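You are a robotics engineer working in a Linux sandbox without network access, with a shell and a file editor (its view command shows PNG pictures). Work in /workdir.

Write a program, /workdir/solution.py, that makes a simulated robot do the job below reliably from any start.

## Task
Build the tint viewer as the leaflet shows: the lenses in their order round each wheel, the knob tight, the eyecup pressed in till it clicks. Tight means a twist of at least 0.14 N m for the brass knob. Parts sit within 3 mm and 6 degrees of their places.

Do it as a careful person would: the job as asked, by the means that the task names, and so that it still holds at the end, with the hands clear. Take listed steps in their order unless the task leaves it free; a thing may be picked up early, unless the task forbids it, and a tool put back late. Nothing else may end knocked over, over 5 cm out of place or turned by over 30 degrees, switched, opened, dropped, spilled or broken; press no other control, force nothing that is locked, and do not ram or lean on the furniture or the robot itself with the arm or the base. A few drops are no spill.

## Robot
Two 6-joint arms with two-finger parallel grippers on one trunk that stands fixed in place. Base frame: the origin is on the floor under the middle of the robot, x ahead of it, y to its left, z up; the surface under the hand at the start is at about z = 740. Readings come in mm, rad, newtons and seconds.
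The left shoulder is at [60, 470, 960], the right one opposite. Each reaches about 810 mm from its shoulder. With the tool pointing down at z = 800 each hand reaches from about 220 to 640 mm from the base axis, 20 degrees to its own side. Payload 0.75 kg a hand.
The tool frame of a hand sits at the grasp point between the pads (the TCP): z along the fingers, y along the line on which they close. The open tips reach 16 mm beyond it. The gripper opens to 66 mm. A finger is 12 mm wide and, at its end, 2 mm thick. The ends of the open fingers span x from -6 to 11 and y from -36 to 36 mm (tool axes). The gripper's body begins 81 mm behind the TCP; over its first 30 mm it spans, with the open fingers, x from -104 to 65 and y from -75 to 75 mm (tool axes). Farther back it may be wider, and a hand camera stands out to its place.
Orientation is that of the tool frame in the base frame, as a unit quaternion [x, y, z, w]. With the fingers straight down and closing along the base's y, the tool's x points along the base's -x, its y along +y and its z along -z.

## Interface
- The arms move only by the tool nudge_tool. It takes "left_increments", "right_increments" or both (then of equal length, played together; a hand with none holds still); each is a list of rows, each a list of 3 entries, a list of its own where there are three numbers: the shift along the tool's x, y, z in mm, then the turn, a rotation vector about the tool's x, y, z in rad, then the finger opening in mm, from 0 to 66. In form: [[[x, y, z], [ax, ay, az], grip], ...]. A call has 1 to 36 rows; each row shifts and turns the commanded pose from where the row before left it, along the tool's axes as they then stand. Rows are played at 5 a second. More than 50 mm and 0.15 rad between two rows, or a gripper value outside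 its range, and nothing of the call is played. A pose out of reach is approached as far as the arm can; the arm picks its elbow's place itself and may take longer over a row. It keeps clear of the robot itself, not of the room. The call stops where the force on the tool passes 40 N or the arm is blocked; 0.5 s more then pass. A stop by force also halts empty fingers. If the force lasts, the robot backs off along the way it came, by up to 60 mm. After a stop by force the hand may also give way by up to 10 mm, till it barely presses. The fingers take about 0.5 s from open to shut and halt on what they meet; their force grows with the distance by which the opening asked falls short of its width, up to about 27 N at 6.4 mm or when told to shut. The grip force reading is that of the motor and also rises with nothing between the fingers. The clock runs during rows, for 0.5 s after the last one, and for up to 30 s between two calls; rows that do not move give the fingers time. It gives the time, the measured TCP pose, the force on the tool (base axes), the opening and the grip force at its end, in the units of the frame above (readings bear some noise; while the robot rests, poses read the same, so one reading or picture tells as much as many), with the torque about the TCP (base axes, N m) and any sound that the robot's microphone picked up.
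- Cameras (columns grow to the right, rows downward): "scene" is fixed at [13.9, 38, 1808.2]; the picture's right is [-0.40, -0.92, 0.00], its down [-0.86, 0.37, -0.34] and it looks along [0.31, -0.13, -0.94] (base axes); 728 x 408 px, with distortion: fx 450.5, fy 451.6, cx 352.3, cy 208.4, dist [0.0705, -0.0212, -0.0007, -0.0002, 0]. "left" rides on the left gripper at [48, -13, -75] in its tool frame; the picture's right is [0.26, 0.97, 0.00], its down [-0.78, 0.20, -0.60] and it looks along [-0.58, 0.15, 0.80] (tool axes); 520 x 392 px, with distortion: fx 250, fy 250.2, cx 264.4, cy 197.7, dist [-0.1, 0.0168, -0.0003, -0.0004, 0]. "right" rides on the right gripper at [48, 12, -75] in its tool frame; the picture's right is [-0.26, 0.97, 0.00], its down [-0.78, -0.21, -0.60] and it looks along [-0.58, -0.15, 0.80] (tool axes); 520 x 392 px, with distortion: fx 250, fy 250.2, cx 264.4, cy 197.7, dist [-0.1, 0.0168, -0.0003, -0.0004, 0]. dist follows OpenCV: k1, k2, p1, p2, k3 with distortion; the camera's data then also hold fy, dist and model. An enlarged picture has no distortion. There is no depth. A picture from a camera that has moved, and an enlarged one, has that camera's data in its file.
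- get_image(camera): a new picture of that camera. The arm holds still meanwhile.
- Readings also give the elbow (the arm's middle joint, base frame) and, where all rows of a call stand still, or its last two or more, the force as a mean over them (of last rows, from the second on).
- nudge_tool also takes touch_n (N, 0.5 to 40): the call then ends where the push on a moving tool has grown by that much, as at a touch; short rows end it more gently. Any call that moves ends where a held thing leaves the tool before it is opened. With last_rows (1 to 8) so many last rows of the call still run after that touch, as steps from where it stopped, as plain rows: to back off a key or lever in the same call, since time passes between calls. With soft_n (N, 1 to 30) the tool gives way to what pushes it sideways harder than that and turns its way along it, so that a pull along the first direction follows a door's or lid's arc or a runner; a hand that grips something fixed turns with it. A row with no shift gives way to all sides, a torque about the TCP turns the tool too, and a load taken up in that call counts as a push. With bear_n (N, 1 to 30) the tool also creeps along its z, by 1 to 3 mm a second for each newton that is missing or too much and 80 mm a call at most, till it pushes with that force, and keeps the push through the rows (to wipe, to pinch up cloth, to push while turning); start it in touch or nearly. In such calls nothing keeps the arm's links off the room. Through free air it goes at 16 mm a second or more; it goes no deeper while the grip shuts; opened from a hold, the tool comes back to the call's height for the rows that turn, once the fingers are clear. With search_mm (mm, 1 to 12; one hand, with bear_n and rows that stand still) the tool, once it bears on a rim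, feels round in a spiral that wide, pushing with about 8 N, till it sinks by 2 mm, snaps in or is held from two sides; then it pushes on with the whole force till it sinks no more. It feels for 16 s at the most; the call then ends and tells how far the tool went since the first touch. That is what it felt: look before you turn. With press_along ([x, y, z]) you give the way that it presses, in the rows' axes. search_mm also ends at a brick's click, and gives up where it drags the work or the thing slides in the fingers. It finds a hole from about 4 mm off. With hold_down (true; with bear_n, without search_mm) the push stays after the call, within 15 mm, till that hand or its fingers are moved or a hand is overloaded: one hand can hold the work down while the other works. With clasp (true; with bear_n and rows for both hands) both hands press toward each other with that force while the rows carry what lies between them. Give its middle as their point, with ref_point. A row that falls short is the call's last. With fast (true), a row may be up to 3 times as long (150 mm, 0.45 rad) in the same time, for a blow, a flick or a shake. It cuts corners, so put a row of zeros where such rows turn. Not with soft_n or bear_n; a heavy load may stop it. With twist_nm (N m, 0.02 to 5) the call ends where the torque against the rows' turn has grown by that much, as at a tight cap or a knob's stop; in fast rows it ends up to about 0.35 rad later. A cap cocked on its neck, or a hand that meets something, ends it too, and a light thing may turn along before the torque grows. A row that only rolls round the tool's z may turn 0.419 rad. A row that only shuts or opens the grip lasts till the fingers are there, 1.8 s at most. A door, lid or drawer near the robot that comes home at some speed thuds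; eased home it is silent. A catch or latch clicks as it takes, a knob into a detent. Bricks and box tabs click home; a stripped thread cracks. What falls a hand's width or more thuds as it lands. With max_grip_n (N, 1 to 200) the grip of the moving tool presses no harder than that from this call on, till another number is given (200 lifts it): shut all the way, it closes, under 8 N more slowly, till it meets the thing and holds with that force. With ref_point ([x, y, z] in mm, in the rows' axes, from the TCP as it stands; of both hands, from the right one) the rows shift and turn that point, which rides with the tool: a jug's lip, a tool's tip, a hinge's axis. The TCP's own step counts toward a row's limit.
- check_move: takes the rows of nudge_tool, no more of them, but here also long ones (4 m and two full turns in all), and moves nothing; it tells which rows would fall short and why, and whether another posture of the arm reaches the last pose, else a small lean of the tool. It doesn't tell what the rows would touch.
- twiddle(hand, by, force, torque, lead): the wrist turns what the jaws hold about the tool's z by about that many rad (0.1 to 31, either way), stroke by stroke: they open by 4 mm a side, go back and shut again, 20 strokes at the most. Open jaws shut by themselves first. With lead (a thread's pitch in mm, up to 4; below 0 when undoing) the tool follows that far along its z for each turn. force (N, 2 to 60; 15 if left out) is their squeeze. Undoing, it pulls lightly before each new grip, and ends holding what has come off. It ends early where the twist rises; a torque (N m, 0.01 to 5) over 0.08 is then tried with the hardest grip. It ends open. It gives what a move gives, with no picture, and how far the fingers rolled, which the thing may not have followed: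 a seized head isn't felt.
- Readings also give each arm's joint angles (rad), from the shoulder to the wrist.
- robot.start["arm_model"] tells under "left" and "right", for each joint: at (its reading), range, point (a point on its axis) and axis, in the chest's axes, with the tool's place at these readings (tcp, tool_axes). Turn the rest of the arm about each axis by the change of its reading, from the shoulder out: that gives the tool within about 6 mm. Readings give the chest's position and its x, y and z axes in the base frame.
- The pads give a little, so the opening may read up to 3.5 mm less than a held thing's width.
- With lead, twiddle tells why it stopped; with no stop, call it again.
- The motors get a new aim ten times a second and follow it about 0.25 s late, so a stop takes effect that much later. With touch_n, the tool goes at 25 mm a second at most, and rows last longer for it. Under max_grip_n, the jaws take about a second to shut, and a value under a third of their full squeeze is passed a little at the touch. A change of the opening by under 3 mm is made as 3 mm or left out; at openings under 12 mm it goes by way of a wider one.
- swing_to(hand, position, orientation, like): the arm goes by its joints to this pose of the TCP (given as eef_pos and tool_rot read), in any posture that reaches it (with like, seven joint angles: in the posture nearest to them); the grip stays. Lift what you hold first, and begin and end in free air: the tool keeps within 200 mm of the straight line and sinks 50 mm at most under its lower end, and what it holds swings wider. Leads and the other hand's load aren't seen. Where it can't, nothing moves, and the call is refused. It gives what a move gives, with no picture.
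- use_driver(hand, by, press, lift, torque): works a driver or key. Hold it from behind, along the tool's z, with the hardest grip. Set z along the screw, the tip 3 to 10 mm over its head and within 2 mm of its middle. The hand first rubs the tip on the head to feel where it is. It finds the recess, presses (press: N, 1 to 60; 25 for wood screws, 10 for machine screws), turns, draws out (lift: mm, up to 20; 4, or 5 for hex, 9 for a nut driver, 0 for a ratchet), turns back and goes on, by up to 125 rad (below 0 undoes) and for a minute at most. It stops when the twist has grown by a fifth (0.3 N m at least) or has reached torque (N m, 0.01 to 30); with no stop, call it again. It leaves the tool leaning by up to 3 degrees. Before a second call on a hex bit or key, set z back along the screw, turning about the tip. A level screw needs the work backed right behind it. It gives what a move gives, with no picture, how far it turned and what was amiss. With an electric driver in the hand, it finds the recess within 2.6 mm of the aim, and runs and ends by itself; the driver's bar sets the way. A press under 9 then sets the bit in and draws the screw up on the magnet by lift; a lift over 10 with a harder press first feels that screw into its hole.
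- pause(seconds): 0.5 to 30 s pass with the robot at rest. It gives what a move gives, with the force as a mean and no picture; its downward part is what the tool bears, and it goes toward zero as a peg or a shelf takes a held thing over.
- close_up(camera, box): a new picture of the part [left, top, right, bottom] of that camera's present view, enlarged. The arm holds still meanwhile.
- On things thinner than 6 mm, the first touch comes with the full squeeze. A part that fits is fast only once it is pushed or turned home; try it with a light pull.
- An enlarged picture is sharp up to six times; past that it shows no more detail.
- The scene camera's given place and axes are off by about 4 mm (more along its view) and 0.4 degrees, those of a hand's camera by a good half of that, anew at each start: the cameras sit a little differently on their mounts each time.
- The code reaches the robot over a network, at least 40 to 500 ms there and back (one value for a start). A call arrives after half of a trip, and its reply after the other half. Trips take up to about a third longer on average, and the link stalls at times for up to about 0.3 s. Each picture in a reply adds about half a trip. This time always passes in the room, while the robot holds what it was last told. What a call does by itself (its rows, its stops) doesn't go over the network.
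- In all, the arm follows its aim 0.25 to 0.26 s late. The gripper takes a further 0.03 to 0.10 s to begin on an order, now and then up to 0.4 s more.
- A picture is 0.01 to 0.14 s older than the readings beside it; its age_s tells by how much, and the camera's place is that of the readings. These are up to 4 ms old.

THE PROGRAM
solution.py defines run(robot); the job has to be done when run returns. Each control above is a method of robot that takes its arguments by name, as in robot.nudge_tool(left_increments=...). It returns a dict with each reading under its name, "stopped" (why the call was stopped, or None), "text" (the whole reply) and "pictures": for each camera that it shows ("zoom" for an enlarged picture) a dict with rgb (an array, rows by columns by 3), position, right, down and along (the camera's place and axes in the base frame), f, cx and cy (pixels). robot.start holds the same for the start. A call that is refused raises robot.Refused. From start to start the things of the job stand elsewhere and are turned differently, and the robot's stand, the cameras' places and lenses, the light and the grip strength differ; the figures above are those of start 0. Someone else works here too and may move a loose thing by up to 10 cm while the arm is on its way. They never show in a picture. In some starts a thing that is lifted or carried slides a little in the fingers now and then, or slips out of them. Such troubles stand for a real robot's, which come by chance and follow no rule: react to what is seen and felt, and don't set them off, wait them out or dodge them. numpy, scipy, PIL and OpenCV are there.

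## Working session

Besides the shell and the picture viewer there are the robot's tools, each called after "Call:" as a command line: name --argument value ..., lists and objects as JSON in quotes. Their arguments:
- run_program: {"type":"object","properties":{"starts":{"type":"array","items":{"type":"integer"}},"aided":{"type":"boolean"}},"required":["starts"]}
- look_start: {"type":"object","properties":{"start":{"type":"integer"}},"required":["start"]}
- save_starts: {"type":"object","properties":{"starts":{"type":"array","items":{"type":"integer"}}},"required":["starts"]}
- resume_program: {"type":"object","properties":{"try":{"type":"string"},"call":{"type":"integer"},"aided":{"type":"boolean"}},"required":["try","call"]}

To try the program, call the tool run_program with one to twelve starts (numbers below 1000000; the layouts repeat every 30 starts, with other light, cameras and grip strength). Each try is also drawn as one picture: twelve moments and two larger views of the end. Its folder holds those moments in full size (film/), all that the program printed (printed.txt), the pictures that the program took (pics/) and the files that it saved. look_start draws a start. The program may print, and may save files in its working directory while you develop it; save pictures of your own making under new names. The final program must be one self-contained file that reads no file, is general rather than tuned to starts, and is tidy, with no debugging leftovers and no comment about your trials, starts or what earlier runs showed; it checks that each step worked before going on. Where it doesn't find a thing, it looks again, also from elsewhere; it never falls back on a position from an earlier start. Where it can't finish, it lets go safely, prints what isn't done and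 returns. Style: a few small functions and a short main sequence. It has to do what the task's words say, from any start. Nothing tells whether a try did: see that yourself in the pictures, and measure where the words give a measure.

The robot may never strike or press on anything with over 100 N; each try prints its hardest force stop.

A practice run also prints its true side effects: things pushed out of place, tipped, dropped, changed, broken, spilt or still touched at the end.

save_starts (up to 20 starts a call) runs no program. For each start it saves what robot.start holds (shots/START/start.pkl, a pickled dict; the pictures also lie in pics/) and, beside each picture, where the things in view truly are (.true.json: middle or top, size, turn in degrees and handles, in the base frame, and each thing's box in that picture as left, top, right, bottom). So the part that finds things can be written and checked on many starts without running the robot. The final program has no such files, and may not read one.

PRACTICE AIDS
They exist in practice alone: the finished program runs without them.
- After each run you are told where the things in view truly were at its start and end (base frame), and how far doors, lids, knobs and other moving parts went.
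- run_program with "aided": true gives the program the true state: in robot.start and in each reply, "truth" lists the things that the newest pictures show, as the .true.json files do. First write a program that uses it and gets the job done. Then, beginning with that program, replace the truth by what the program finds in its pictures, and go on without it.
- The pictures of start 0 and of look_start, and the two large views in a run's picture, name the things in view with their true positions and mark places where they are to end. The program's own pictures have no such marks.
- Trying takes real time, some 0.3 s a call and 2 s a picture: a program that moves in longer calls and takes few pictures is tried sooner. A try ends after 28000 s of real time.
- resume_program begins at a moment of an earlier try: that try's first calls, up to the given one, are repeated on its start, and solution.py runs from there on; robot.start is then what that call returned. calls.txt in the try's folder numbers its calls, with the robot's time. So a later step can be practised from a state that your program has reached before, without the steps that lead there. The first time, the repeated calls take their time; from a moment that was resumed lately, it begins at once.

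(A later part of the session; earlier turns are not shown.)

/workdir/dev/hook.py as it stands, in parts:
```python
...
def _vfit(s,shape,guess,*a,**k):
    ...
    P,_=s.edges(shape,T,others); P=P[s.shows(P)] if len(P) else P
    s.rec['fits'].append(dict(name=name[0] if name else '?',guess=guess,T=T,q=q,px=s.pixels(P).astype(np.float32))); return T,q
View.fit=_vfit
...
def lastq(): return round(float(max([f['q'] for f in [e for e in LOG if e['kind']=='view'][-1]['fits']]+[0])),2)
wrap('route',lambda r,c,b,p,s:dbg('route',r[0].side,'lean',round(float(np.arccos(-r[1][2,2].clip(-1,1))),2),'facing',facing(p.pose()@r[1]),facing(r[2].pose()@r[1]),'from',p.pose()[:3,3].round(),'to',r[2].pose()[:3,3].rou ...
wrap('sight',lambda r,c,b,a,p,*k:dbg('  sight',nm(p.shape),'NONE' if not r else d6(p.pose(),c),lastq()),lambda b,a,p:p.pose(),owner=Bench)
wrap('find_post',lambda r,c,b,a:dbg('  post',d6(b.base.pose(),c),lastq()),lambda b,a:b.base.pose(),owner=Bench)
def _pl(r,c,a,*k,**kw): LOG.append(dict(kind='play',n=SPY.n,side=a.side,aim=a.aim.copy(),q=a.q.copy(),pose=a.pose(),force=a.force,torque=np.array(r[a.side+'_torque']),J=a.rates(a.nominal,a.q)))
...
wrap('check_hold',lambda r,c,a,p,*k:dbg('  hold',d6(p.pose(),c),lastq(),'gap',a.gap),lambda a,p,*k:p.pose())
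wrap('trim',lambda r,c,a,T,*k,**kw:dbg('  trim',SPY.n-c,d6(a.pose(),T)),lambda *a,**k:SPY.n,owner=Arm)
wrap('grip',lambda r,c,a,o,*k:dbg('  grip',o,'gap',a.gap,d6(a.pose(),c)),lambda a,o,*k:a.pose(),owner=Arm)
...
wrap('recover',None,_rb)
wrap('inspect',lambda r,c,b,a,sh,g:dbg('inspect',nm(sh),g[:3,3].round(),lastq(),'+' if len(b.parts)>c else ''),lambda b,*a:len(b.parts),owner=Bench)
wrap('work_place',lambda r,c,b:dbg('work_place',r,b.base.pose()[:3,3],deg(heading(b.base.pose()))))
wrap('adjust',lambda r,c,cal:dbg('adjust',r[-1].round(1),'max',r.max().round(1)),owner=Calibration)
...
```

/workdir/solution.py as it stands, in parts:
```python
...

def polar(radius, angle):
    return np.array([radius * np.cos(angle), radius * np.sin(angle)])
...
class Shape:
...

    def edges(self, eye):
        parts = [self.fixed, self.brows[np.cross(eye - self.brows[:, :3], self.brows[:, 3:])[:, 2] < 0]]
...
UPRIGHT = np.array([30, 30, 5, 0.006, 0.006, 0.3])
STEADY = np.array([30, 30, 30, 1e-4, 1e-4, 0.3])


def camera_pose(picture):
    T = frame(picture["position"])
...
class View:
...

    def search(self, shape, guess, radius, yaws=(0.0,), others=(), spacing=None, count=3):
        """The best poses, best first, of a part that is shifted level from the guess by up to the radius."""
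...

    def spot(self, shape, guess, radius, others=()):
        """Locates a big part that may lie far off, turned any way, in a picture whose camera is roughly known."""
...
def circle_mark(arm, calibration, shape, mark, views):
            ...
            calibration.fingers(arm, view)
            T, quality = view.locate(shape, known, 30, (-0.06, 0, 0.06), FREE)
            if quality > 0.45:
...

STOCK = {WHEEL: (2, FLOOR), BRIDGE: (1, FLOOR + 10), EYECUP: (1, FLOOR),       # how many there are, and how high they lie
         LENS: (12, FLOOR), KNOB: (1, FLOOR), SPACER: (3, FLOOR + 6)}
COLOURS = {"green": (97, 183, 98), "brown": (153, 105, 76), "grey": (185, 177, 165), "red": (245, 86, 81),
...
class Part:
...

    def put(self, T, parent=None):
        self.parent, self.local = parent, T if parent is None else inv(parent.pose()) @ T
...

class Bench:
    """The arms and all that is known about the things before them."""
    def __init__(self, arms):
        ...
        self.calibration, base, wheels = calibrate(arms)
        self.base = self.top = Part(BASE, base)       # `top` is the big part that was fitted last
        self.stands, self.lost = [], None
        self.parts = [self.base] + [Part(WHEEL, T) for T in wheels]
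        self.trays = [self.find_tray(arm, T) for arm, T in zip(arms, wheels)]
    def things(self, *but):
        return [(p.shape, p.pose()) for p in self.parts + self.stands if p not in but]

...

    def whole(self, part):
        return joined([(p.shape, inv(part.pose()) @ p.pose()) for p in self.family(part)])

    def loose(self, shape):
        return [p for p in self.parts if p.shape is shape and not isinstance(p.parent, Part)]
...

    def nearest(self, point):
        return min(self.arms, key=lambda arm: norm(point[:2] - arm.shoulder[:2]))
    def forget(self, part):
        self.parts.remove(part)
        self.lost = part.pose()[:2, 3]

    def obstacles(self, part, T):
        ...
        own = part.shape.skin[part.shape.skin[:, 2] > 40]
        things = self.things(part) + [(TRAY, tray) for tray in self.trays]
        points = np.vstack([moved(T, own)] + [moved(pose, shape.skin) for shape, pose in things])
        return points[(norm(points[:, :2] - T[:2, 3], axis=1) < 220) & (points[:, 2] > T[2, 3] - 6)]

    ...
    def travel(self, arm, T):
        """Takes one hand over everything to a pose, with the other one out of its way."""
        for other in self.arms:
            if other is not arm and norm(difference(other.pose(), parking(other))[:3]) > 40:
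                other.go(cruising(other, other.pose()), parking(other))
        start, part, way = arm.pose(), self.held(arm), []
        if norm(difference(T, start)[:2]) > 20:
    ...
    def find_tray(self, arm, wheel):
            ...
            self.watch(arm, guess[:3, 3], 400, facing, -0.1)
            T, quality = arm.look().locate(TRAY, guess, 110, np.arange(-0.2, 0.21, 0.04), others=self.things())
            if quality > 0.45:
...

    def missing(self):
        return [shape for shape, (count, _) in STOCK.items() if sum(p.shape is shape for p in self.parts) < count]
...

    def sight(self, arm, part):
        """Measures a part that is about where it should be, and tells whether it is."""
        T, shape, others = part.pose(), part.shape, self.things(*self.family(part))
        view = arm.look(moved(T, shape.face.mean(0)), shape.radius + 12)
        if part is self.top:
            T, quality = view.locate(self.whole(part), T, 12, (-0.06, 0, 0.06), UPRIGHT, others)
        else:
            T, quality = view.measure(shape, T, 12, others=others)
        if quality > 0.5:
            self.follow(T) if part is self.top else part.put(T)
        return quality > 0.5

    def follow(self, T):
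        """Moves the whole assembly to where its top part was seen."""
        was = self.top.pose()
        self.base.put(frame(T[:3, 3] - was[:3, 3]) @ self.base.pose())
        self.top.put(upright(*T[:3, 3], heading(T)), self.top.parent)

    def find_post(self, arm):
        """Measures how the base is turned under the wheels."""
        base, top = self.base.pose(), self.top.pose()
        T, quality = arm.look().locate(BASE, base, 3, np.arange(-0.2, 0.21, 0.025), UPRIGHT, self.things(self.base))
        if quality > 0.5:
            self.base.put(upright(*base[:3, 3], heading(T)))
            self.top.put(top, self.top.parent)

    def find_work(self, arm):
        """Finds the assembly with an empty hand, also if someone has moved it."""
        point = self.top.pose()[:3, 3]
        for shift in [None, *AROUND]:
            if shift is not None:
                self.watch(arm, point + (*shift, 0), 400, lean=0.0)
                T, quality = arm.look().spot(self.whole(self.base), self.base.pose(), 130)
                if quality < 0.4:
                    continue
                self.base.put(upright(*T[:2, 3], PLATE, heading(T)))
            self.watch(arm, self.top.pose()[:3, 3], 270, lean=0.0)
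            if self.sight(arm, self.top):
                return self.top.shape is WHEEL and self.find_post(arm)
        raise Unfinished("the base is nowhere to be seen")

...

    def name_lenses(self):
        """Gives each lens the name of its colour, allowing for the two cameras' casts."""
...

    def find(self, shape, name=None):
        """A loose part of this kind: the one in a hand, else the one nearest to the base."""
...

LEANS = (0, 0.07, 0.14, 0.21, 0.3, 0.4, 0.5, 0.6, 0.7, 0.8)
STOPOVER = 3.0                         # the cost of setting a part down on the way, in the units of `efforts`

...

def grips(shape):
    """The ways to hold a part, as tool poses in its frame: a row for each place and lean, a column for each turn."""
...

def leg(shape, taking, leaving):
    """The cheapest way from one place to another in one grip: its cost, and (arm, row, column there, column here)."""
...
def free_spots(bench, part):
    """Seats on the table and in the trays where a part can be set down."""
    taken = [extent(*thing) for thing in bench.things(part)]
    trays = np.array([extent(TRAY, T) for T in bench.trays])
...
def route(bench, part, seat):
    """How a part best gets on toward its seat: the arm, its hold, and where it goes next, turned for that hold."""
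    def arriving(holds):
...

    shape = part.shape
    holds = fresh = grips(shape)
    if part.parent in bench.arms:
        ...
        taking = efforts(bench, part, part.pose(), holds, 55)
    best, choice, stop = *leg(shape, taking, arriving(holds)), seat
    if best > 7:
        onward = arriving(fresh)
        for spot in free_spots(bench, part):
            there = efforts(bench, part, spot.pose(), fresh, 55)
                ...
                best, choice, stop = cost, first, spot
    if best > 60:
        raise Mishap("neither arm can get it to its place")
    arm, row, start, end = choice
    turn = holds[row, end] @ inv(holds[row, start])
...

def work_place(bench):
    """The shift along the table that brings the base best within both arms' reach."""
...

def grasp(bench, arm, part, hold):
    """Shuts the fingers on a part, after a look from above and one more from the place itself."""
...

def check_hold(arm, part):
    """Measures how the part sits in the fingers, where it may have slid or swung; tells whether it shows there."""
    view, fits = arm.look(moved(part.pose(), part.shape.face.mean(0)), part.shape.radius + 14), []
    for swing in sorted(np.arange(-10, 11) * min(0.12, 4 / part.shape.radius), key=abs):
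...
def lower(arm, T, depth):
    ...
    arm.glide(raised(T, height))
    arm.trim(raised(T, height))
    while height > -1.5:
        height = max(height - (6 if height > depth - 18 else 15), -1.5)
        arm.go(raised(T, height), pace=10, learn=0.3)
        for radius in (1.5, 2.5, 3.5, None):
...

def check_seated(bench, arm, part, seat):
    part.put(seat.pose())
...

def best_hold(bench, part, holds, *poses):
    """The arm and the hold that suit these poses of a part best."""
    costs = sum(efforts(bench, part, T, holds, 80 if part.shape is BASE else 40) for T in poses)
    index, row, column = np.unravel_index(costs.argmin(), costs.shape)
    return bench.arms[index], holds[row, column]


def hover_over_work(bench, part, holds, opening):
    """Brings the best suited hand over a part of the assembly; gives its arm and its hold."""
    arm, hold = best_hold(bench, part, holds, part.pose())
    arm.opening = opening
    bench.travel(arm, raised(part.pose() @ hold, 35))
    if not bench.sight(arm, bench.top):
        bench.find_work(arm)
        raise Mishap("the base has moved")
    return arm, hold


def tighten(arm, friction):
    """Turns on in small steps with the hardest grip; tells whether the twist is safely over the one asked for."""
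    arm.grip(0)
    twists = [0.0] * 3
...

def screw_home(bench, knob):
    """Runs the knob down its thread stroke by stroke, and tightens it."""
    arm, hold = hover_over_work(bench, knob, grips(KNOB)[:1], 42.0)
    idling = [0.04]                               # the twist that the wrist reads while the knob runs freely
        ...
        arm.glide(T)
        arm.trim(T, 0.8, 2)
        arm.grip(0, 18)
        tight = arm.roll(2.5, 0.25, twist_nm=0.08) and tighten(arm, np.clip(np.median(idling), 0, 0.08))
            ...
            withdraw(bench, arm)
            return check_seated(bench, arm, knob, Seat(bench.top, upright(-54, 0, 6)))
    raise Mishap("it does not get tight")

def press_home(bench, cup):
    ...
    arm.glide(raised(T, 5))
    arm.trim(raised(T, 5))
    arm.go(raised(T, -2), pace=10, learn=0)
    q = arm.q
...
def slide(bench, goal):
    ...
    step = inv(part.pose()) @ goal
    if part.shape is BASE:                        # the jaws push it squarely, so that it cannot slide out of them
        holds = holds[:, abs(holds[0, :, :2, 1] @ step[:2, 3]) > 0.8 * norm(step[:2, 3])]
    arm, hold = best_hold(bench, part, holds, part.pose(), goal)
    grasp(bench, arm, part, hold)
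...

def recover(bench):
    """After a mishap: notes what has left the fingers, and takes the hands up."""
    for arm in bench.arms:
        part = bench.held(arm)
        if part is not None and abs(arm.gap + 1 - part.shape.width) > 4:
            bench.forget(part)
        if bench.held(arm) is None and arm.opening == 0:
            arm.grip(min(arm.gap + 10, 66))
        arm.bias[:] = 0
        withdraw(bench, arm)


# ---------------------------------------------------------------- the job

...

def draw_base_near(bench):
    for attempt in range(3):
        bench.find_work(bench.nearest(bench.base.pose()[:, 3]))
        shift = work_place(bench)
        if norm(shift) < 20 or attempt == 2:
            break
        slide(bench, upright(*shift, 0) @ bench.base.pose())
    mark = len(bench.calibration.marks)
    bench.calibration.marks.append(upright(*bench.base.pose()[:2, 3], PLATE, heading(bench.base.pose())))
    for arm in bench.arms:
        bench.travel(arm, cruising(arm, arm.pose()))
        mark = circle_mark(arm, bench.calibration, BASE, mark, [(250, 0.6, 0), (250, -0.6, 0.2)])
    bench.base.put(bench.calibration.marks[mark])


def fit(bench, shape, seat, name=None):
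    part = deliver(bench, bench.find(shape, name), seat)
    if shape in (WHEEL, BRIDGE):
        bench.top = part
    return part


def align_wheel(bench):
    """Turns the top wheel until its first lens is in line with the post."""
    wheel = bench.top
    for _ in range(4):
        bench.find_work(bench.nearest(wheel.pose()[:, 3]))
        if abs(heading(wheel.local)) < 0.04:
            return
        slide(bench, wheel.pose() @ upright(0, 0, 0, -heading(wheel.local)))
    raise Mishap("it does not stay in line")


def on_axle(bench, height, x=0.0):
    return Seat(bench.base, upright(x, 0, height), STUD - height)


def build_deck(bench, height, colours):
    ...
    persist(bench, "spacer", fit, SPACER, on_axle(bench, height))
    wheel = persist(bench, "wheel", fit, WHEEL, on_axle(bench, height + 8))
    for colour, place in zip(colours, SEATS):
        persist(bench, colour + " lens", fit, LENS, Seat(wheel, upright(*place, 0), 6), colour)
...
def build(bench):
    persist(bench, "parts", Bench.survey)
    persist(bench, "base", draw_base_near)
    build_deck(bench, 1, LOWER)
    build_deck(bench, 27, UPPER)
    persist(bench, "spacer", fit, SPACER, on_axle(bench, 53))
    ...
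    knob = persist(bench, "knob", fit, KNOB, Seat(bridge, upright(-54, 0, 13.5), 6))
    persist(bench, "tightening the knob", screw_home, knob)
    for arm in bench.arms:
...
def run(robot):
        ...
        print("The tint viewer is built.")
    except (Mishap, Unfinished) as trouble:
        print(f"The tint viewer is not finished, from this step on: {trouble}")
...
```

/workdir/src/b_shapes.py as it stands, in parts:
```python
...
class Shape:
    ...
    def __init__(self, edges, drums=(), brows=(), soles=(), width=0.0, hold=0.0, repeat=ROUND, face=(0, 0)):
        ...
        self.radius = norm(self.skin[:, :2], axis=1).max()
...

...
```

```bash
cd /workdir && cat > /tmp/e2.py <<'EOF'
exec(open('/workdir/dev/ed.py').read())
# ---------------- shapes
between(B,'        self.slants = np.arange','    def edges(self, eye):','''
    def yaws(self):
        """The turns about the upright, as rotation vectors, after which it looks different."""
        return spins(np.arange(0, 2 * np.pi / self.repeat, 0.15) if self.repeat < ROUND else [0])

    def tumbles(self):
        """The turns from upright, as rotation vectors, in which it may lie after a fall."""
        step, rings = (0.1, 4) if self.repeat < ROUND else (np.pi / 8, 9 if len(self.soles) else 5)
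        return [(*polar(slant, side), 0) for slant in step * np.arange(rings)
                for side in np.arange(0, 2 * np.pi, step / (np.sin(slant) + 0.01))]

''')
sub(A,"def polar(radius, angle):",'''def spins(angles):
    """Rotation vectors about the upright."""
    return [(0, 0, angle) for angle in angles]


def polar(radius, angle):''')
# ---------------- view
between(C,'    def search(self','    def spot(self','''    def search(self, shape, guess, radius, turns=UNTURNED, others=(), spacing=None):
        """Likely (score, pose) pairs, best first, of a part that is turned from the guess and shifted level."""
        spacing = spacing or max(radius / 25, 1.5 / self.scale(guess[:3, 3]))
        field = self.directions(max(1.0, 0.7 * spacing * self.scale(guess[:3, 3])))
        steps = np.arange(-np.ceil(radius / spacing), np.ceil(radius / spacing) + 1) * spacing
        shifts, peaks = np.stack(np.meshgrid(steps, steps, 0.0), -1).reshape(len(steps), -1, 3), []
        for turn in turns:
            T = stepped(guess @ frame(shape.middle), np.r_[0, 0, 0, turn]) @ frame(-shape.middle)
            points, tangents = self.edges(shape, T, others)
            if len(points):
                every = slice(None, None, len(points) // 90 + 1)
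                pixels, n = self.normals(points[every] + shifts[:, :, None], tangents[every])
                seen = sample(field, pixels)
                score = (seen[..., 0] * (n[..., 0] ** 2 - n[..., 1] ** 2) + seen[..., 1] * 2 * n.prod(-1)).mean(-1)
                top = (score >= cv2.dilate(score, np.ones((5, 5)))) & (score > max(0.05, 0.4 * score.max()))
                peaks += [(s, frame(shift) @ T) for s, shift in zip(score[top], shifts[top])]
        return sorted(peaks, key=lambda peak: -peak[0])

    def locate(self, shape, guess, radius, turns=UNTURNED, slack=LEVEL, others=()):
        """The best fit among the likeliest poses, and its quality."""
        likeliest = self.search(shape, guess, radius, turns, others)[:3 + len(turns) // 6]
        return max((self.fit(shape, T, slack, others) for _, T in likeliest), key=lambda fit: fit[1], default=(guess, 0.0))

    def measure(self, shape, guess, radius, turns=UNTURNED, others=()):
        """Locates a part in all six ways, but keeps the guess's tilt unless the picture clearly shows another."""
        T, quality = self.locate(shape, guess, radius, turns, FREE, others)
        slant = np.cross(T[:3, 2], guess[:3, 2])
        if norm(T[:3, 2] - guess[:3, 2]) * shape.radius < 1:
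            T, quality = self.fit(shape, stepped(T, np.r_[0, 0, 0, slant]), STEADY, others, reach=(3, 2, 2))
        return T, quality

''')
sub(C,"self.search(shape, guess, radius, shape.yaws(), others, spacing=5, count=5)","self.search(shape, guess, radius, shape.yaws(), others, spacing=5)[:5]")
sub(C,"STEADY = np.array([30, 30, 30, 1e-4, 1e-4, 0.3])\n","STEADY = np.array([30, 30, 30, 1e-4, 1e-4, 0.3])\nPINNED = np.array([0.5, 0.5, 3, 0.006, 0.006, 0.3])\nUNTURNED, WAVERING = spins([0]), spins([-0.06, 0, 0.06])\n")
sub(E,"view.locate(shape, known, 30, (-0.06, 0, 0.06), FREE)","view.locate(shape, known, 30, WAVERING, FREE)")
# ---------------- bench
sub(F,'''STOCK = {WHEEL: (2, FLOOR), BRIDGE: (1, FLOOR + 10), EYECUP: (1, FLOOR),       # how many there are, and how high they lie
         LENS: (12, FLOOR), KNOB: (1, FLOOR), SPACER: (3, FLOOR + 6)}''','''STOCK = {WHEEL: 2, BRIDGE: 1, EYECUP: 1, LENS: 12, KNOB: 1, SPACER: 3}
STANDS = {BRIDGE: 10, SPACER: 6}       # these parts lie on stands of this height in the trays''')
sub(F,'''    def put(self, T, parent=None):''','''    def middle(self):
        return moved(self.pose(), self.shape.middle)

    def put(self, T, parent=None):''')
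sub(F,'''        self.base = self.top = Part(BASE, base)       # `top` is the big part that was fitted last
        self.stands, self.lost = [], None
''','''        self.base = self.top = Part(BASE, base)       # `top` is the base or the wheel that was fitted last
        self.stands, self.lost, self.shaken = [], None, False
''')
sub(F,"for p in self.parts + self.stands if p not in but]","for p in self.parts if p not in but]")
between(F,'    def whole(self','    def loose(self','''    def whole(self, part, shapes=tuple(STOCK)):
        """One shape for a part and those things of these shapes that ride on it."""
        kin = [p for p in self.family(part) if p is part or p.shape in shapes]
        return joined([(p.shape, inv(part.pose()) @ p.pose()) for p in kin])

''')
sub(F,'''    def nearest(self, point):''','''    def other(self, arm):
        return self.arms[1 - self.arms.index(arm)]

    def nearest(self, point):''')
sub(F,"        self.lost = part.pose()[:2, 3]","        self.lost = part.middle()[:2]")
sub(F,"things = self.things(part) + [(TRAY, tray) for tray in self.trays]","things = self.things(part) + self.stands + [(TRAY, tray) for tray in self.trays]")
sub(F,"(points[:, 2] > T[2, 3] - 6)]","(points[:, 2] > moved(T, part.shape.skin)[:, 2].min() - 6)]")
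sub(F,'''        for other in self.arms:
            if other is not arm and norm(difference(other.pose(), parking(other))[:3]) > 40:
                other.go(cruising(other, other.pose()), parking(other))
''','''        park(self.other(arm))
''')
sub(F,"class Bench:",'''def park(arm):
    if norm(difference(arm.pose(), parking(arm))[:3]) > 40:
        arm.go(cruising(arm, arm.pose()), parking(arm))


class Bench:''')
sub(F,"np.arange(-0.2, 0.21, 0.04), others","spins(np.arange(-0.2, 0.21, 0.04)), others")
between(F,'    def missing(self','    def name_lenses','''    def sight(self, arm, part):
        """Measures a part that is about where it should be, and tells whether it is."""
        if part is self.top:
            return self.sight_work(arm)
        view = arm.look(part.middle(), part.shape.radius + 13)
        T, quality = view.measure(part.shape, part.pose(), 12, others=self.things(*self.family(part)))
        if quality > 0.5:
            part.put(T, part.parent)
        return quality > 0.5

    def sight_work(self, arm):
        """Measures where the assembly is by its top part, then how the base is turned under it."""
        base, top = self.base, self.top
        view = arm.look(top.middle(), 125)
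        T, quality = view.locate(self.whole(top), top.pose(), 12, WAVERING, UPRIGHT, self.things(*self.family(top)))
        if quality < 0.5:
            return False
        base.put(frame(T[:3, 3] - top.pose()[:3, 3]) @ base.pose())
        if top is not base:
            others = self.things(base, *(p for p in self.family(base) if p.shape is BRIDGE))
            turns = spins(np.arange(-0.2, 0.21, 0.025))
            under, quality = view.locate(self.whole(base, [BRIDGE]), base.pose(), 1, turns, PINNED, others)
            if quality > 0.45:
                base.put(upright(*base.pose()[:3, 3], heading(under)))
        top.put(upright(*T[:3, 3], heading(T)), top.parent)
        self.shaken = False
        return True

    def find_work(self, arm):
        """Finds the assembly with an empty hand, also if someone has moved it."""
        point = self.top.pose()[:3, 3]
        for shift in [None, *AROUND]:
            if shift is not None:
                self.watch(arm, point + (*shift, 0), 400, lean=0.0)
                T, quality = arm.look().spot(self.whole(self.base), self.base.pose(), 130)
                if quality < 0.4:
                    continue
                self.base.put(upright(*T[:2, 3], PLATE, heading(T)))
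            self.watch(arm, self.top.pose()[:3, 3], 270, lean=0.0)
            if self.sight_work(arm):
                return
        raise Unfinished("the base is nowhere to be seen")

    def missing(self):
        return [shape for shape, count in STOCK.items() if sum(p.shape is shape for p in self.parts) < count]

    def is_new(self, shape, T):
        return all(norm(moved(T, shape.middle) - p.middle()) > 14 for p in self.parts if p.shape is shape)

    def inspect(self, arm, shape, guess, fallen):
        """Takes a close, slanting look at what may be a part; notes it if it is one, and tells so."""
        point = moved(guess, shape.middle)
        self.watch(arm, point, 240)
        view = arm.look(point, shape.radius + (22 if fallen else 14))
        T, quality = view.measure(shape, guess, 14, spins([0, np.pi]) if shape is BRIDGE else UNTURNED, self.things())
        if fallen:
            level = upright(*point, heading(T)) @ frame(-shape.middle)
            tumbled = view.measure(shape, level, 20, shape.tumbles(), self.things())
            T, quality = tumbled if tumbled[1] > quality + 0.03 else (T, quality)
        if quality < 0.66 or not self.is_new(shape, T) or moved(T, shape.skin)[:, 2].min() < TABLE - 8:
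            return False
        self.parts.append(Part(shape, T, view.colour(shape, T), arm))
        if shape in STANDS and not fallen:
            self.stands.append((shape, raised(T, -STANDS[shape])))
        return True

    def scan(self, arm, point, facing, fallen):
        """Searches one wide picture for the parts that are missing, and inspects the likeliest places."""
        self.watch(arm, point, 370, facing, 0.0)
        view, guesses, seen, misses = arm.look(), [], [], 0
        view.ignore(self.things() + [(TRAY, T) for T in self.trays])
        for shape in self.missing():
            turns = shape.tumbles() if fallen and shape.repeat == ROUND else shape.yaws()
            level = frame(point + (0, 0, STANDS.get(shape, 0)))
            guesses += [(score, shape, T) for score, T in view.search(shape, level, 220, turns, spacing=4) if score > 0.4]
        for _, shape, T in sorted(guesses, key=lambda guess: -guess[0]):
            middle = moved(T, shape.middle)
            fresh = all(norm(middle[:2] - place[:2]) > reach or kind not in (shape, None) for kind, place, reach in seen)
            if fresh and misses < 3 and shape in self.missing() and self.is_new(shape, T):
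                found = self.inspect(arm, shape, view.fit(shape, T)[0], fallen)
                seen.append((None if found else shape, middle, shape.radius + 8))
                misses += not found

    def survey(self):
        """Looks from one place after the other until all parts are known, first where one was lost."""
        near = [] if self.lost is None else [np.r_[self.lost, FLOOR], self.top.pose()[:3, 3] + (0, 0, 8)]
        views = [(point, turn) for turn in (0, 0.9, -0.9) for point in near]
        for x, y, turn in ((-20, 0, 0), (0, -100, 0.5), (-60, 80, -0.6), (-60, -190, 0), (60, 0, 1), (60, -190, -0.6)):
            views += [(T[:3, 3] + (x, y * s, FLOOR - TABLE), turn * s) for T, s in zip(self.trays, (1, -1))]
        for k, (point, turn) in enumerate(views * 2):
            if not self.missing():
                return
            arm = self.nearest(point)
            self.scan(arm, point, arm.bearing(point) + turn, fallen=bool(near) or k >= len(views))
        raise Unfinished("a part is nowhere to be seen")

''')
between(F,'    def find(self',None,'''    def find(self, shape, seat, name):
        """A loose part of this kind: the one in a hand, else the one nearest to its seat, where it may have fallen."""
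        if shape in self.missing():
            self.inspect(self.nearest(seat[:3, 3]), shape, seat, fallen=True)
        self.survey()
        self.name_lenses()
        parts = [p for p in self.loose(shape) if p.name == name]
        return min(parts, key=lambda p: (p.parent is None, norm(p.middle() - seat[:3, 3])))
''')
# ---------------- plan
sub(G,"LEANS = (0, 0.07, 0.14, 0.21, 0.3, 0.4, 0.5, 0.6, 0.7, 0.8)\n","LEANS = (0, 0.07, 0.14, 0.21, 0.3, 0.4, 0.5, 0.6, 0.7, 0.8, 0.9)\nANY_LEAN = np.arange(-12, 12) * np.pi / 12\n")
between(G,'def grips(shape','def leg(','''def grips(shape, leans=LEANS):
    """The ways to hold a part, as tool poses in its frame: a row for each place and lean, a column for each turn."""
    heights = (shape.hold, shape.hold + 4.3, min(2 * shape.middle[2] - 2.5, shape.hold + 10))
    return np.array([turns(shape) @ hand_pose((x + np.clip(8 * np.sin(lean), -4, 4), 0,
                                               np.interp(abs(lean), (0, 1, np.pi), heights)), 0, lean)
                     for x in ((0, -36, 36) if shape is BRIDGE else (0,)) for lean in leans])


def strain(arm, tools, twist=1.3):
    """How awkward these poses are for an arm's joints; infinite if it is stretched out or its wrist may lock."""
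    q, stretch = abs(arm.posture(tools)), arm.stretch(tools)
    cost = 0.4 * (q[..., 3] + q[..., 5]) + 6 * np.maximum(0.6 - q[..., 4], 0) + np.maximum(stretch - 560, 0) / 30
    easy = (q[..., 3] < twist) & (0.3 < q[..., 4]) & (q[..., 4] < 2.05) & (q[..., 5] < 2.7)
    return np.where(easy & (220 < stretch) & (stretch < 588), cost, np.inf)


def efforts(bench, part, T, holds, rise):
    """For each arm and hold, how awkward it is to hold the part at T and up to `rise` above it."""
    points, tools, gap = bench.obstacles(part, T), T @ holds, part.shape.width + 12
    corners, lean = np.vstack(gripper_bodies(gap)), np.arccos(-tools[..., 2, 2].clip(-1, 1))
    lowest = (tools[..., 2, :3] @ corners.T + 0.1 * corners[:, 2]).min(-1) + tools[..., 2, 3]
    off_middle = norm((holds[..., :3, :3] @ TIP + holds[..., :3, 3])[..., :2], axis=-1)
    cost = np.where(lowest > moved(T, part.shape.skin)[:, 2].min() - 3, 3 * lean + 10 * lean ** 2 + off_middle / 30, np.inf)
    costs = np.array([cost + np.maximum(strain(arm, tools), strain(arm, raised(tools, rise))) for arm in bench.arms])
    for row, column in zip(*np.nonzero(np.isfinite(costs).any(0))):
        costs[:, row, column] += max(5 - clearance(tools[row, column], gap, points), 0) ** 2 / 4
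    return costs


''')
sub(G,"taken = [extent(*thing) for thing in bench.things(part)]","taken = [extent(*thing) for thing in bench.things(part) + bench.stands]")
between(G,'    """How a part best gets on','    shape = part.shape\n','''    """How a part best gets on toward its seat: the arm, its hold, and where it goes next; None if there is no way."""
''')
sub(G,"*leg(shape, taking, arriving(holds)), seat","*leg(shape, taking, efforts(bench, part, seat.pose(), holds, seat.depth + 20)), seat")
sub(G,"    if best > 7:\n        onward = arriving(fresh)\n","    if best > 8 and np.isfinite(taking).any():\n        onward = efforts(bench, part, seat.pose(), fresh, seat.depth + 20)\n")
sub(G,'''    if best > 60:
        raise Mishap("neither arm can get it to its place")
''','''    if best > 60:
        return None
''')
sub(G,"def work_place(bench):",'''def best_hold(bench, part, holds, *poses):
    """The arm and the hold that suit these poses of a part best."""
    costs = sum(efforts(bench, part, T, holds, 80 if part.shape is BASE else 55) for T in poses)
    index, row, column = np.unravel_index(costs.argmin(), costs.shape)
    if costs.min() == np.inf:
        raise Mishap("neither hand can get at it")
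    return bench.arms[index], holds[row, column]


def meeting(bench, part, giver, taker):
    """A part's pose in the air with its top toward the taker, and the taker's hold, across the giver's fingers."""
    poses = frame(bench.base.pose()[:3, 3] + (-50, 0, 225), (np.pi / 2 * np.sign(giver.shoulder[1]), 0, 0)) @ turns(part.shape)
    across = np.arctan2(part.local[1, 1], part.local[1, 0])
    holds = np.array([hand_pose((0, 0, part.shape.hold), across + turn) for turn in (0, np.pi)])
    giving = poses @ inv(part.local)
    costs = (strain(giver, giving, 2.8) + 3 * giving[:, 2, 2])[:, None] + strain(taker, poses[:, None] @ holds, 2.8)
    row, column = np.unravel_index(costs.argmin(), costs.shape)
    return poses[row], holds[column]


def work_place(bench):''')
# ---------------- handling
between(H,'def grasp(','def check_hold(','''def close_on(bench, arm, part, hold, back):
    """Shuts the fingers on a part, after a look from nearby and one more from the place itself."""
    def look():
        if not bench.sight(arm, part):
            if part.parent is None and part is not bench.top:
                bench.forget(part)
            raise Mishap("it is not where it was")

    look()
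    T = part.pose() @ hold
    arm.glide(frame(10 * back) @ T)
    arm.glide(T, 6)
    arm.settle(T)
    look()
    if norm(difference(part.pose() @ hold, arm.pose())[:3]) > 4:
        raise Mishap("the fingers did not get round it")
    arm.grip(0)
    if abs(arm.gap + 1 - part.shape.width) > 3:
        raise Mishap("the fingers did not get hold of it")
    part.put(part.pose(), arm)


def grasp(bench, arm, part, hold):
    arm.opening = min(part.shape.width + 14, 66.0)
    bench.travel(arm, raised(part.pose() @ hold, 55 if part.shape is not BASE else 80))
    close_on(bench, arm, part, hold, np.array([0, 0, 1]))


def withdraw(bench, arm):
    """Straight up: with care as long as the fingers, or what they hold, are among other things."""
    start, base = arm.pose(), bench.base.pose()[:3, 3]
    part, rise = bench.held(arm), 16
    if part and norm((part.pose()[:3, 3] - base)[:2]) < (70 if part.shape is BRIDGE else 10):
        rise = max(base[2] + STUD + 6 - part.pose()[2, 3], rise)
    if moved(start, TIP)[2] < CRUISE - 15:
        arm.glide(within_reach(arm, raised(start, rise)))
        if not part:
            arm.go(within_reach(arm, raised(start, 50)))
    if not arm.synced:
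        arm.sync()


''')
sub(H,"arm.look(moved(part.pose(), part.shape.face.mean(0)), part.shape.radius + 14)","arm.look(part.middle(), part.shape.radius + 15)")
sub(H,"    arm.trim(raised(T, height))\n","    arm.settle(raised(T, height), 1)\n")
sub(H,"arm.go(raised(T, height), pace=10, learn=0.3)","arm.go(raised(T, height), pace=10, learn=0.1)")
between(H,'def check_seated(','def hover_over_work(','''def adopt(part, seat):
    """Counts a part as fitted if it was seen in its seat, and tells whether it was."""
    T, goal = part.pose(), seat.pose()
    miss, turn = difference(T, goal), wrapped(heading(T) - heading(goal), 2 * np.pi / part.shape.repeat)
    if norm(miss[:2]) > 4 or abs(miss[2]) > 3 or tilt(T) > 0.09 or (part.shape is BRIDGE and abs(turn) > 0.1):
        return False
    part.put(goal @ upright(0, 0, 0, turn if part.shape is WHEEL else 0), seat.parent)
    return True


def check_placed(bench, arm, part, T):
    part.put(T)
    if not bench.sight(arm, part):
        bench.forget(part)
        raise Mishap("it does not show in its place")


def put_aside(bench, arm, part):
    """Sets a held part down gently on the handiest free spot, at the slant that it has now."""
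    slanted = frame(-part.middle()) @ part.pose()
    slanted = raised(slanted, -moved(slanted, part.shape.skin)[:, 2].min())
    holds = (inv(slanted) @ turns(part.shape) @ slanted @ inv(part.local))[None]
    poses = [frame(spot.pose()[:3, 3]) @ upright(0, 0, 0, heading(spot.pose()) - heading(slanted)) @ slanted
             for spot in free_spots(bench, part)]
    costs, T = min(((efforts(bench, part, T, holds, 55)[bench.arms.index(arm), 0], T) for T in poses),
                   key=lambda choice: choice[0].min())
    bench.travel(arm, raised(T @ holds[0, costs.argmin()], 40))
    arm.glide(T @ holds[0, costs.argmin()], 8)
    release(bench, arm, part, None)
    bench.forget(part)


def hand_over(bench, part):
    """Passes a part that is held from below or from the side to the other hand, which takes it from its top."""
    giver, taker = part.parent, bench.other(part.parent)
    T, hold = meeting(bench, part, giver, taker)
    park(taker)
    giver.go(within_reach(giver, raised(giver.pose(), T[2, 3] - 40 - part.middle()[2])), T @ inv(part.local), pace=30)
    try:
        check_hold(giver, part)
        taker.opening = part.shape.width + 14.0
        taker.go(part.pose() @ raised(hold, 120), part.pose() @ raised(hold, 55))
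        close_on(bench, taker, part, hold, part.pose()[:3, 2])
    finally:
        free = bench.other(part.parent)
        free.grip(part.shape.width + 12)
        free.glide(free.pose() @ frame((0, 0, -50)))
        free.go(free.pose() @ frame((0, 0, -50)), parking(free))
        part.parent.go(parking(part.parent), pace=30)


def set_right(bench, part):
    """Gets a part that has fallen over, or has swung in the fingers, into a hold from its top."""
    if part.parent is None:
        arm, hold = best_hold(bench, part, grips(part.shape, ANY_LEAN), part.pose())
        grasp(bench, arm, part, hold)
        withdraw(bench, arm)
    if part.local[2, 2] > -0.35 and part.shape.repeat == ROUND:
        return hand_over(bench, part)
    put_aside(bench, part.parent, part)
    raise Mishap("it had to be set down again")


def approach(bench, arm, part, seat):
    """Brings a held part over its seat and measures both; gives the tool's pose that would seat it."""
    def hover():
        bench.travel(arm, raised(seat.pose() @ inv(part.local), seat.depth + 16))

    hover()
    if not check_hold(arm, part):
        put_aside(bench, arm, part)
        raise Mishap("it does not show in the fingers")
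    hidden = part.shape is WHEEL and not bench.shaken       # a wheel may hide the base, which has just been seen
    if seat.parent and not bench.sight_work(arm) and not hidden:
        bench.find_work(bench.other(arm))
        hover()
        bench.sight_work(arm)
    if efforts(bench, part, seat.pose(), inv(part.local)[None, None], 0)[bench.arms.index(arm)] > 30:
        raise Mishap("it sits awry in the fingers")
    return seat.pose() @ inv(part.local)


def deliver(bench, part, seat):
    """Takes a part to its seat, by way of stopovers if no single grip does for both ends."""
    for _ in range(6):
        if part.parent is None and adopt(part, seat):
            return part
        plan = route(bench, part, seat)
        if plan is None:
            set_right(bench, part)
            continue
        arm, hold, stop = plan
        if part.parent is None:
            grasp(bench, arm, part, hold)
            withdraw(bench, arm)
        lower(arm, approach(bench, arm, part, stop), stop.depth)
        release(bench, arm, part, None)
        check_placed(bench, arm, part, stop.pose())
    raise Mishap("it does not get into its seat")


''')
sub(H,"    if not bench.sight(arm, bench.top):\n        bench.find_work(arm)","    if not bench.sight_work(arm):\n        bench.find_work(arm)")
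sub(H,"hover_over_work(bench, knob, grips(KNOB)[:1], 42.0)","hover_over_work(bench, knob, (turns(KNOB) @ hand_pose((-TIP[0], 0, KNOB.hold), 0))[None], 42.0)")
sub(H,"def screw_home(bench, knob):","def screw_home(bench, knob, seat):")
sub(H,"        arm.trim(T, 0.8, 2)\n","        arm.settle(T, 2)\n")
sub(H,'''            return check_seated(bench, arm, knob, Seat(bench.top, upright(-54, 0, 6)))
''','''            check_placed(bench, arm, knob, seat.pose())
            if adopt(knob, seat):
                return
            raise Mishap("it is tight before it is down")
''')
sub(H,"    arm.trim(raised(T, 5))\n","    arm.settle(raised(T, 5))\n")
sub(H,'''    if part.shape is BASE:                        # the jaws push it squarely, so that it cannot slide out of them
        holds = holds[:, abs(holds[0, :, :2, 1] @ step[:2, 3]) > 0.8 * norm(step[:2, 3])]
''','''    if norm(step[:2, 3]) > 1:                     # the jaws push it squarely, so that it cannot slide out of them
        holds = holds[:, abs(holds[0, :, :2, 1] @ step[:2, 3]) > 0.8 * norm(step[:2, 3])]
''')
between(H,'def recover(',None,'''def recover(bench):
    """After a mishap: notes what has left the fingers, and takes the hands up."""
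    bench.shaken = True
    for arm in bench.arms:
        arm.read(arm.robot.pause(seconds=0.5))
        part = bench.held(arm)
        if part is not None and abs(arm.gap + 1 - part.shape.width) > 4:
            bench.forget(part)
        if bench.held(arm) is None and arm.opening == 0:
            arm.grip(min(arm.gap + 10, 66))
        arm.bias[:], arm.synced = 0, False
        withdraw(bench, arm)
''')
# ---------------- main
between(I,'def draw_base_near','def on_axle','''def draw_base_near(bench):
    """Draws the base to where both arms reach all of it."""
    for _ in range(2):
        if norm(work_place(bench)) > 20:
            slide(bench, upright(*work_place(bench), 0) @ bench.base.pose())
            bench.find_work(bench.nearest(bench.base.middle()))


def prepare_base(bench):
    """Brings the bare base within reach, and calibrates both arms on it where it then stands."""
    bench.find_work(bench.nearest(bench.base.middle()))
    draw_base_near(bench)
    mark = len(bench.calibration.marks)
    bench.calibration.marks.append(upright(*bench.base.pose()[:2, 3], PLATE, heading(bench.base.pose())))
    for arm in bench.arms:
        bench.travel(arm, cruising(arm, arm.pose()))
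        mark = circle_mark(arm, bench.calibration, BASE, mark, [(250, 0.6, 0), (250, -0.6, 0.2)])
    bench.base.put(bench.calibration.marks[mark])


def fit(bench, shape, seat, name=None):
    return deliver(bench, bench.find(shape, seat.pose(), name), seat)


def align_wheel(bench):
    """Turns the top wheel until its first lens is in line with the post."""
    wheel = bench.top
    for _ in range(4):
        bench.find_work(bench.nearest(wheel.middle()))
        if abs(heading(wheel.local)) < 0.04:
            return
        slide(bench, wheel.pose() @ upright(0, 0, 0, -heading(wheel.local)))
    raise Mishap("it does not stay in line")


''')
sub(I,'''    wheel = persist(bench, "wheel", fit, WHEEL, on_axle(bench, height + 8))
''','''    persist(bench, "base", draw_base_near)
    wheel = bench.top = persist(bench, "wheel", fit, WHEEL, on_axle(bench, height + 8))
''')
sub(I,'''    persist(bench, "base", draw_base_near)
    build_deck(bench, 1''','''    persist(bench, "base", prepare_base)
    build_deck(bench, 1''')
sub(I,"screw_home, knob)","screw_home, knob, Seat(bridge, upright(-54, 0, 6)))")
sub(I,"    except (Mishap, Unfinished) as trouble:","    except (Mishap, Unfinished, robot.Refused) as trouble:")
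# ---------------- hook
sub(HOOK,"wrap('route',lambda r,c,b,p,s:dbg(","wrap('route',lambda r,c,b,p,s:dbg('route NONE',p.pose()[:3,2:].T) if r is None else dbg(")
sub(HOOK,"wrap('sight',lambda r,c,b,a,p,*k:dbg(","wrap('sight_work',lambda r,c,b,a:dbg('  work','NONE' if not r else d6(b.top.pose(),c[0]),'post',deg(heading(b.base.pose())-c[1]),'wheel',deg(heading(b.top.local)),[round(float(max(f['q'] for f in g)),2) for _,g in itertools.groupby([e for e in LOG if e['kind']=='view'][-1]['fits'],lambda f:f['id'])]),lambda b,a:(b.top.pose(),heading(b.base.pose())),owner=Bench)\nwrap('sight',lambda r,c,b,a,p,*k:None if p is b.top else dbg(")
sub(HOOK,"dict(name=name[0] if name else '?',guess","dict(id=len(shape.fixed),name=name[0] if name else '?',guess")
sub(HOOK,"wrap('trim',lambda r,c,a,T,*k,**kw:dbg('  trim'","wrap('settle',lambda r,c,a,T,*k,**kw:dbg('  settle'")
sub(HOOK,"wrap('inspect',lambda r,c,b,a,sh,g:dbg('inspect',nm(sh),g[:3,3].round(),lastq(),'+' if len(b.parts)>c else '')","wrap('inspect',lambda r,c,b,a,sh,g,*k,**kw:dbg('inspect',nm(sh),g[:3,3].round(),lastq(),f'+ {b.parts[-1].middle().round()} tilt {deg(tilt(b.parts[-1].pose()))}' if r else '')")
sub(HOOK,"lambda b,*a:len(b.parts),owner=Bench)","None,owner=Bench)")
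sub(HOOK,"wrap('find_post'","0 and wrap('find_post'")
sub(HOOK,"wrap('work_place',lambda r,c,b:dbg(","wrap('work_place',lambda r,c,b:norm(r)>20 and dbg(")
EOF
python3 /tmp/e2.py && python3 dev/build.py dev/hook.py && python3 -m pyflakes solution.py 2>&1 | head; grep -n "trim\|check_seated\|find_post\|\.yaws\b" src/*.py
```

```text
1518 lines
python3.13: No module named pyflakes
src/c_view.py:152:        guesses = self.search(shape, guess, radius, shape.yaws(), others, spacing=5)[:5]
src/f_bench.py:219:            turns = shape.tumbles() if fallen and shape.repeat == ROUND else shape.yaws()
```

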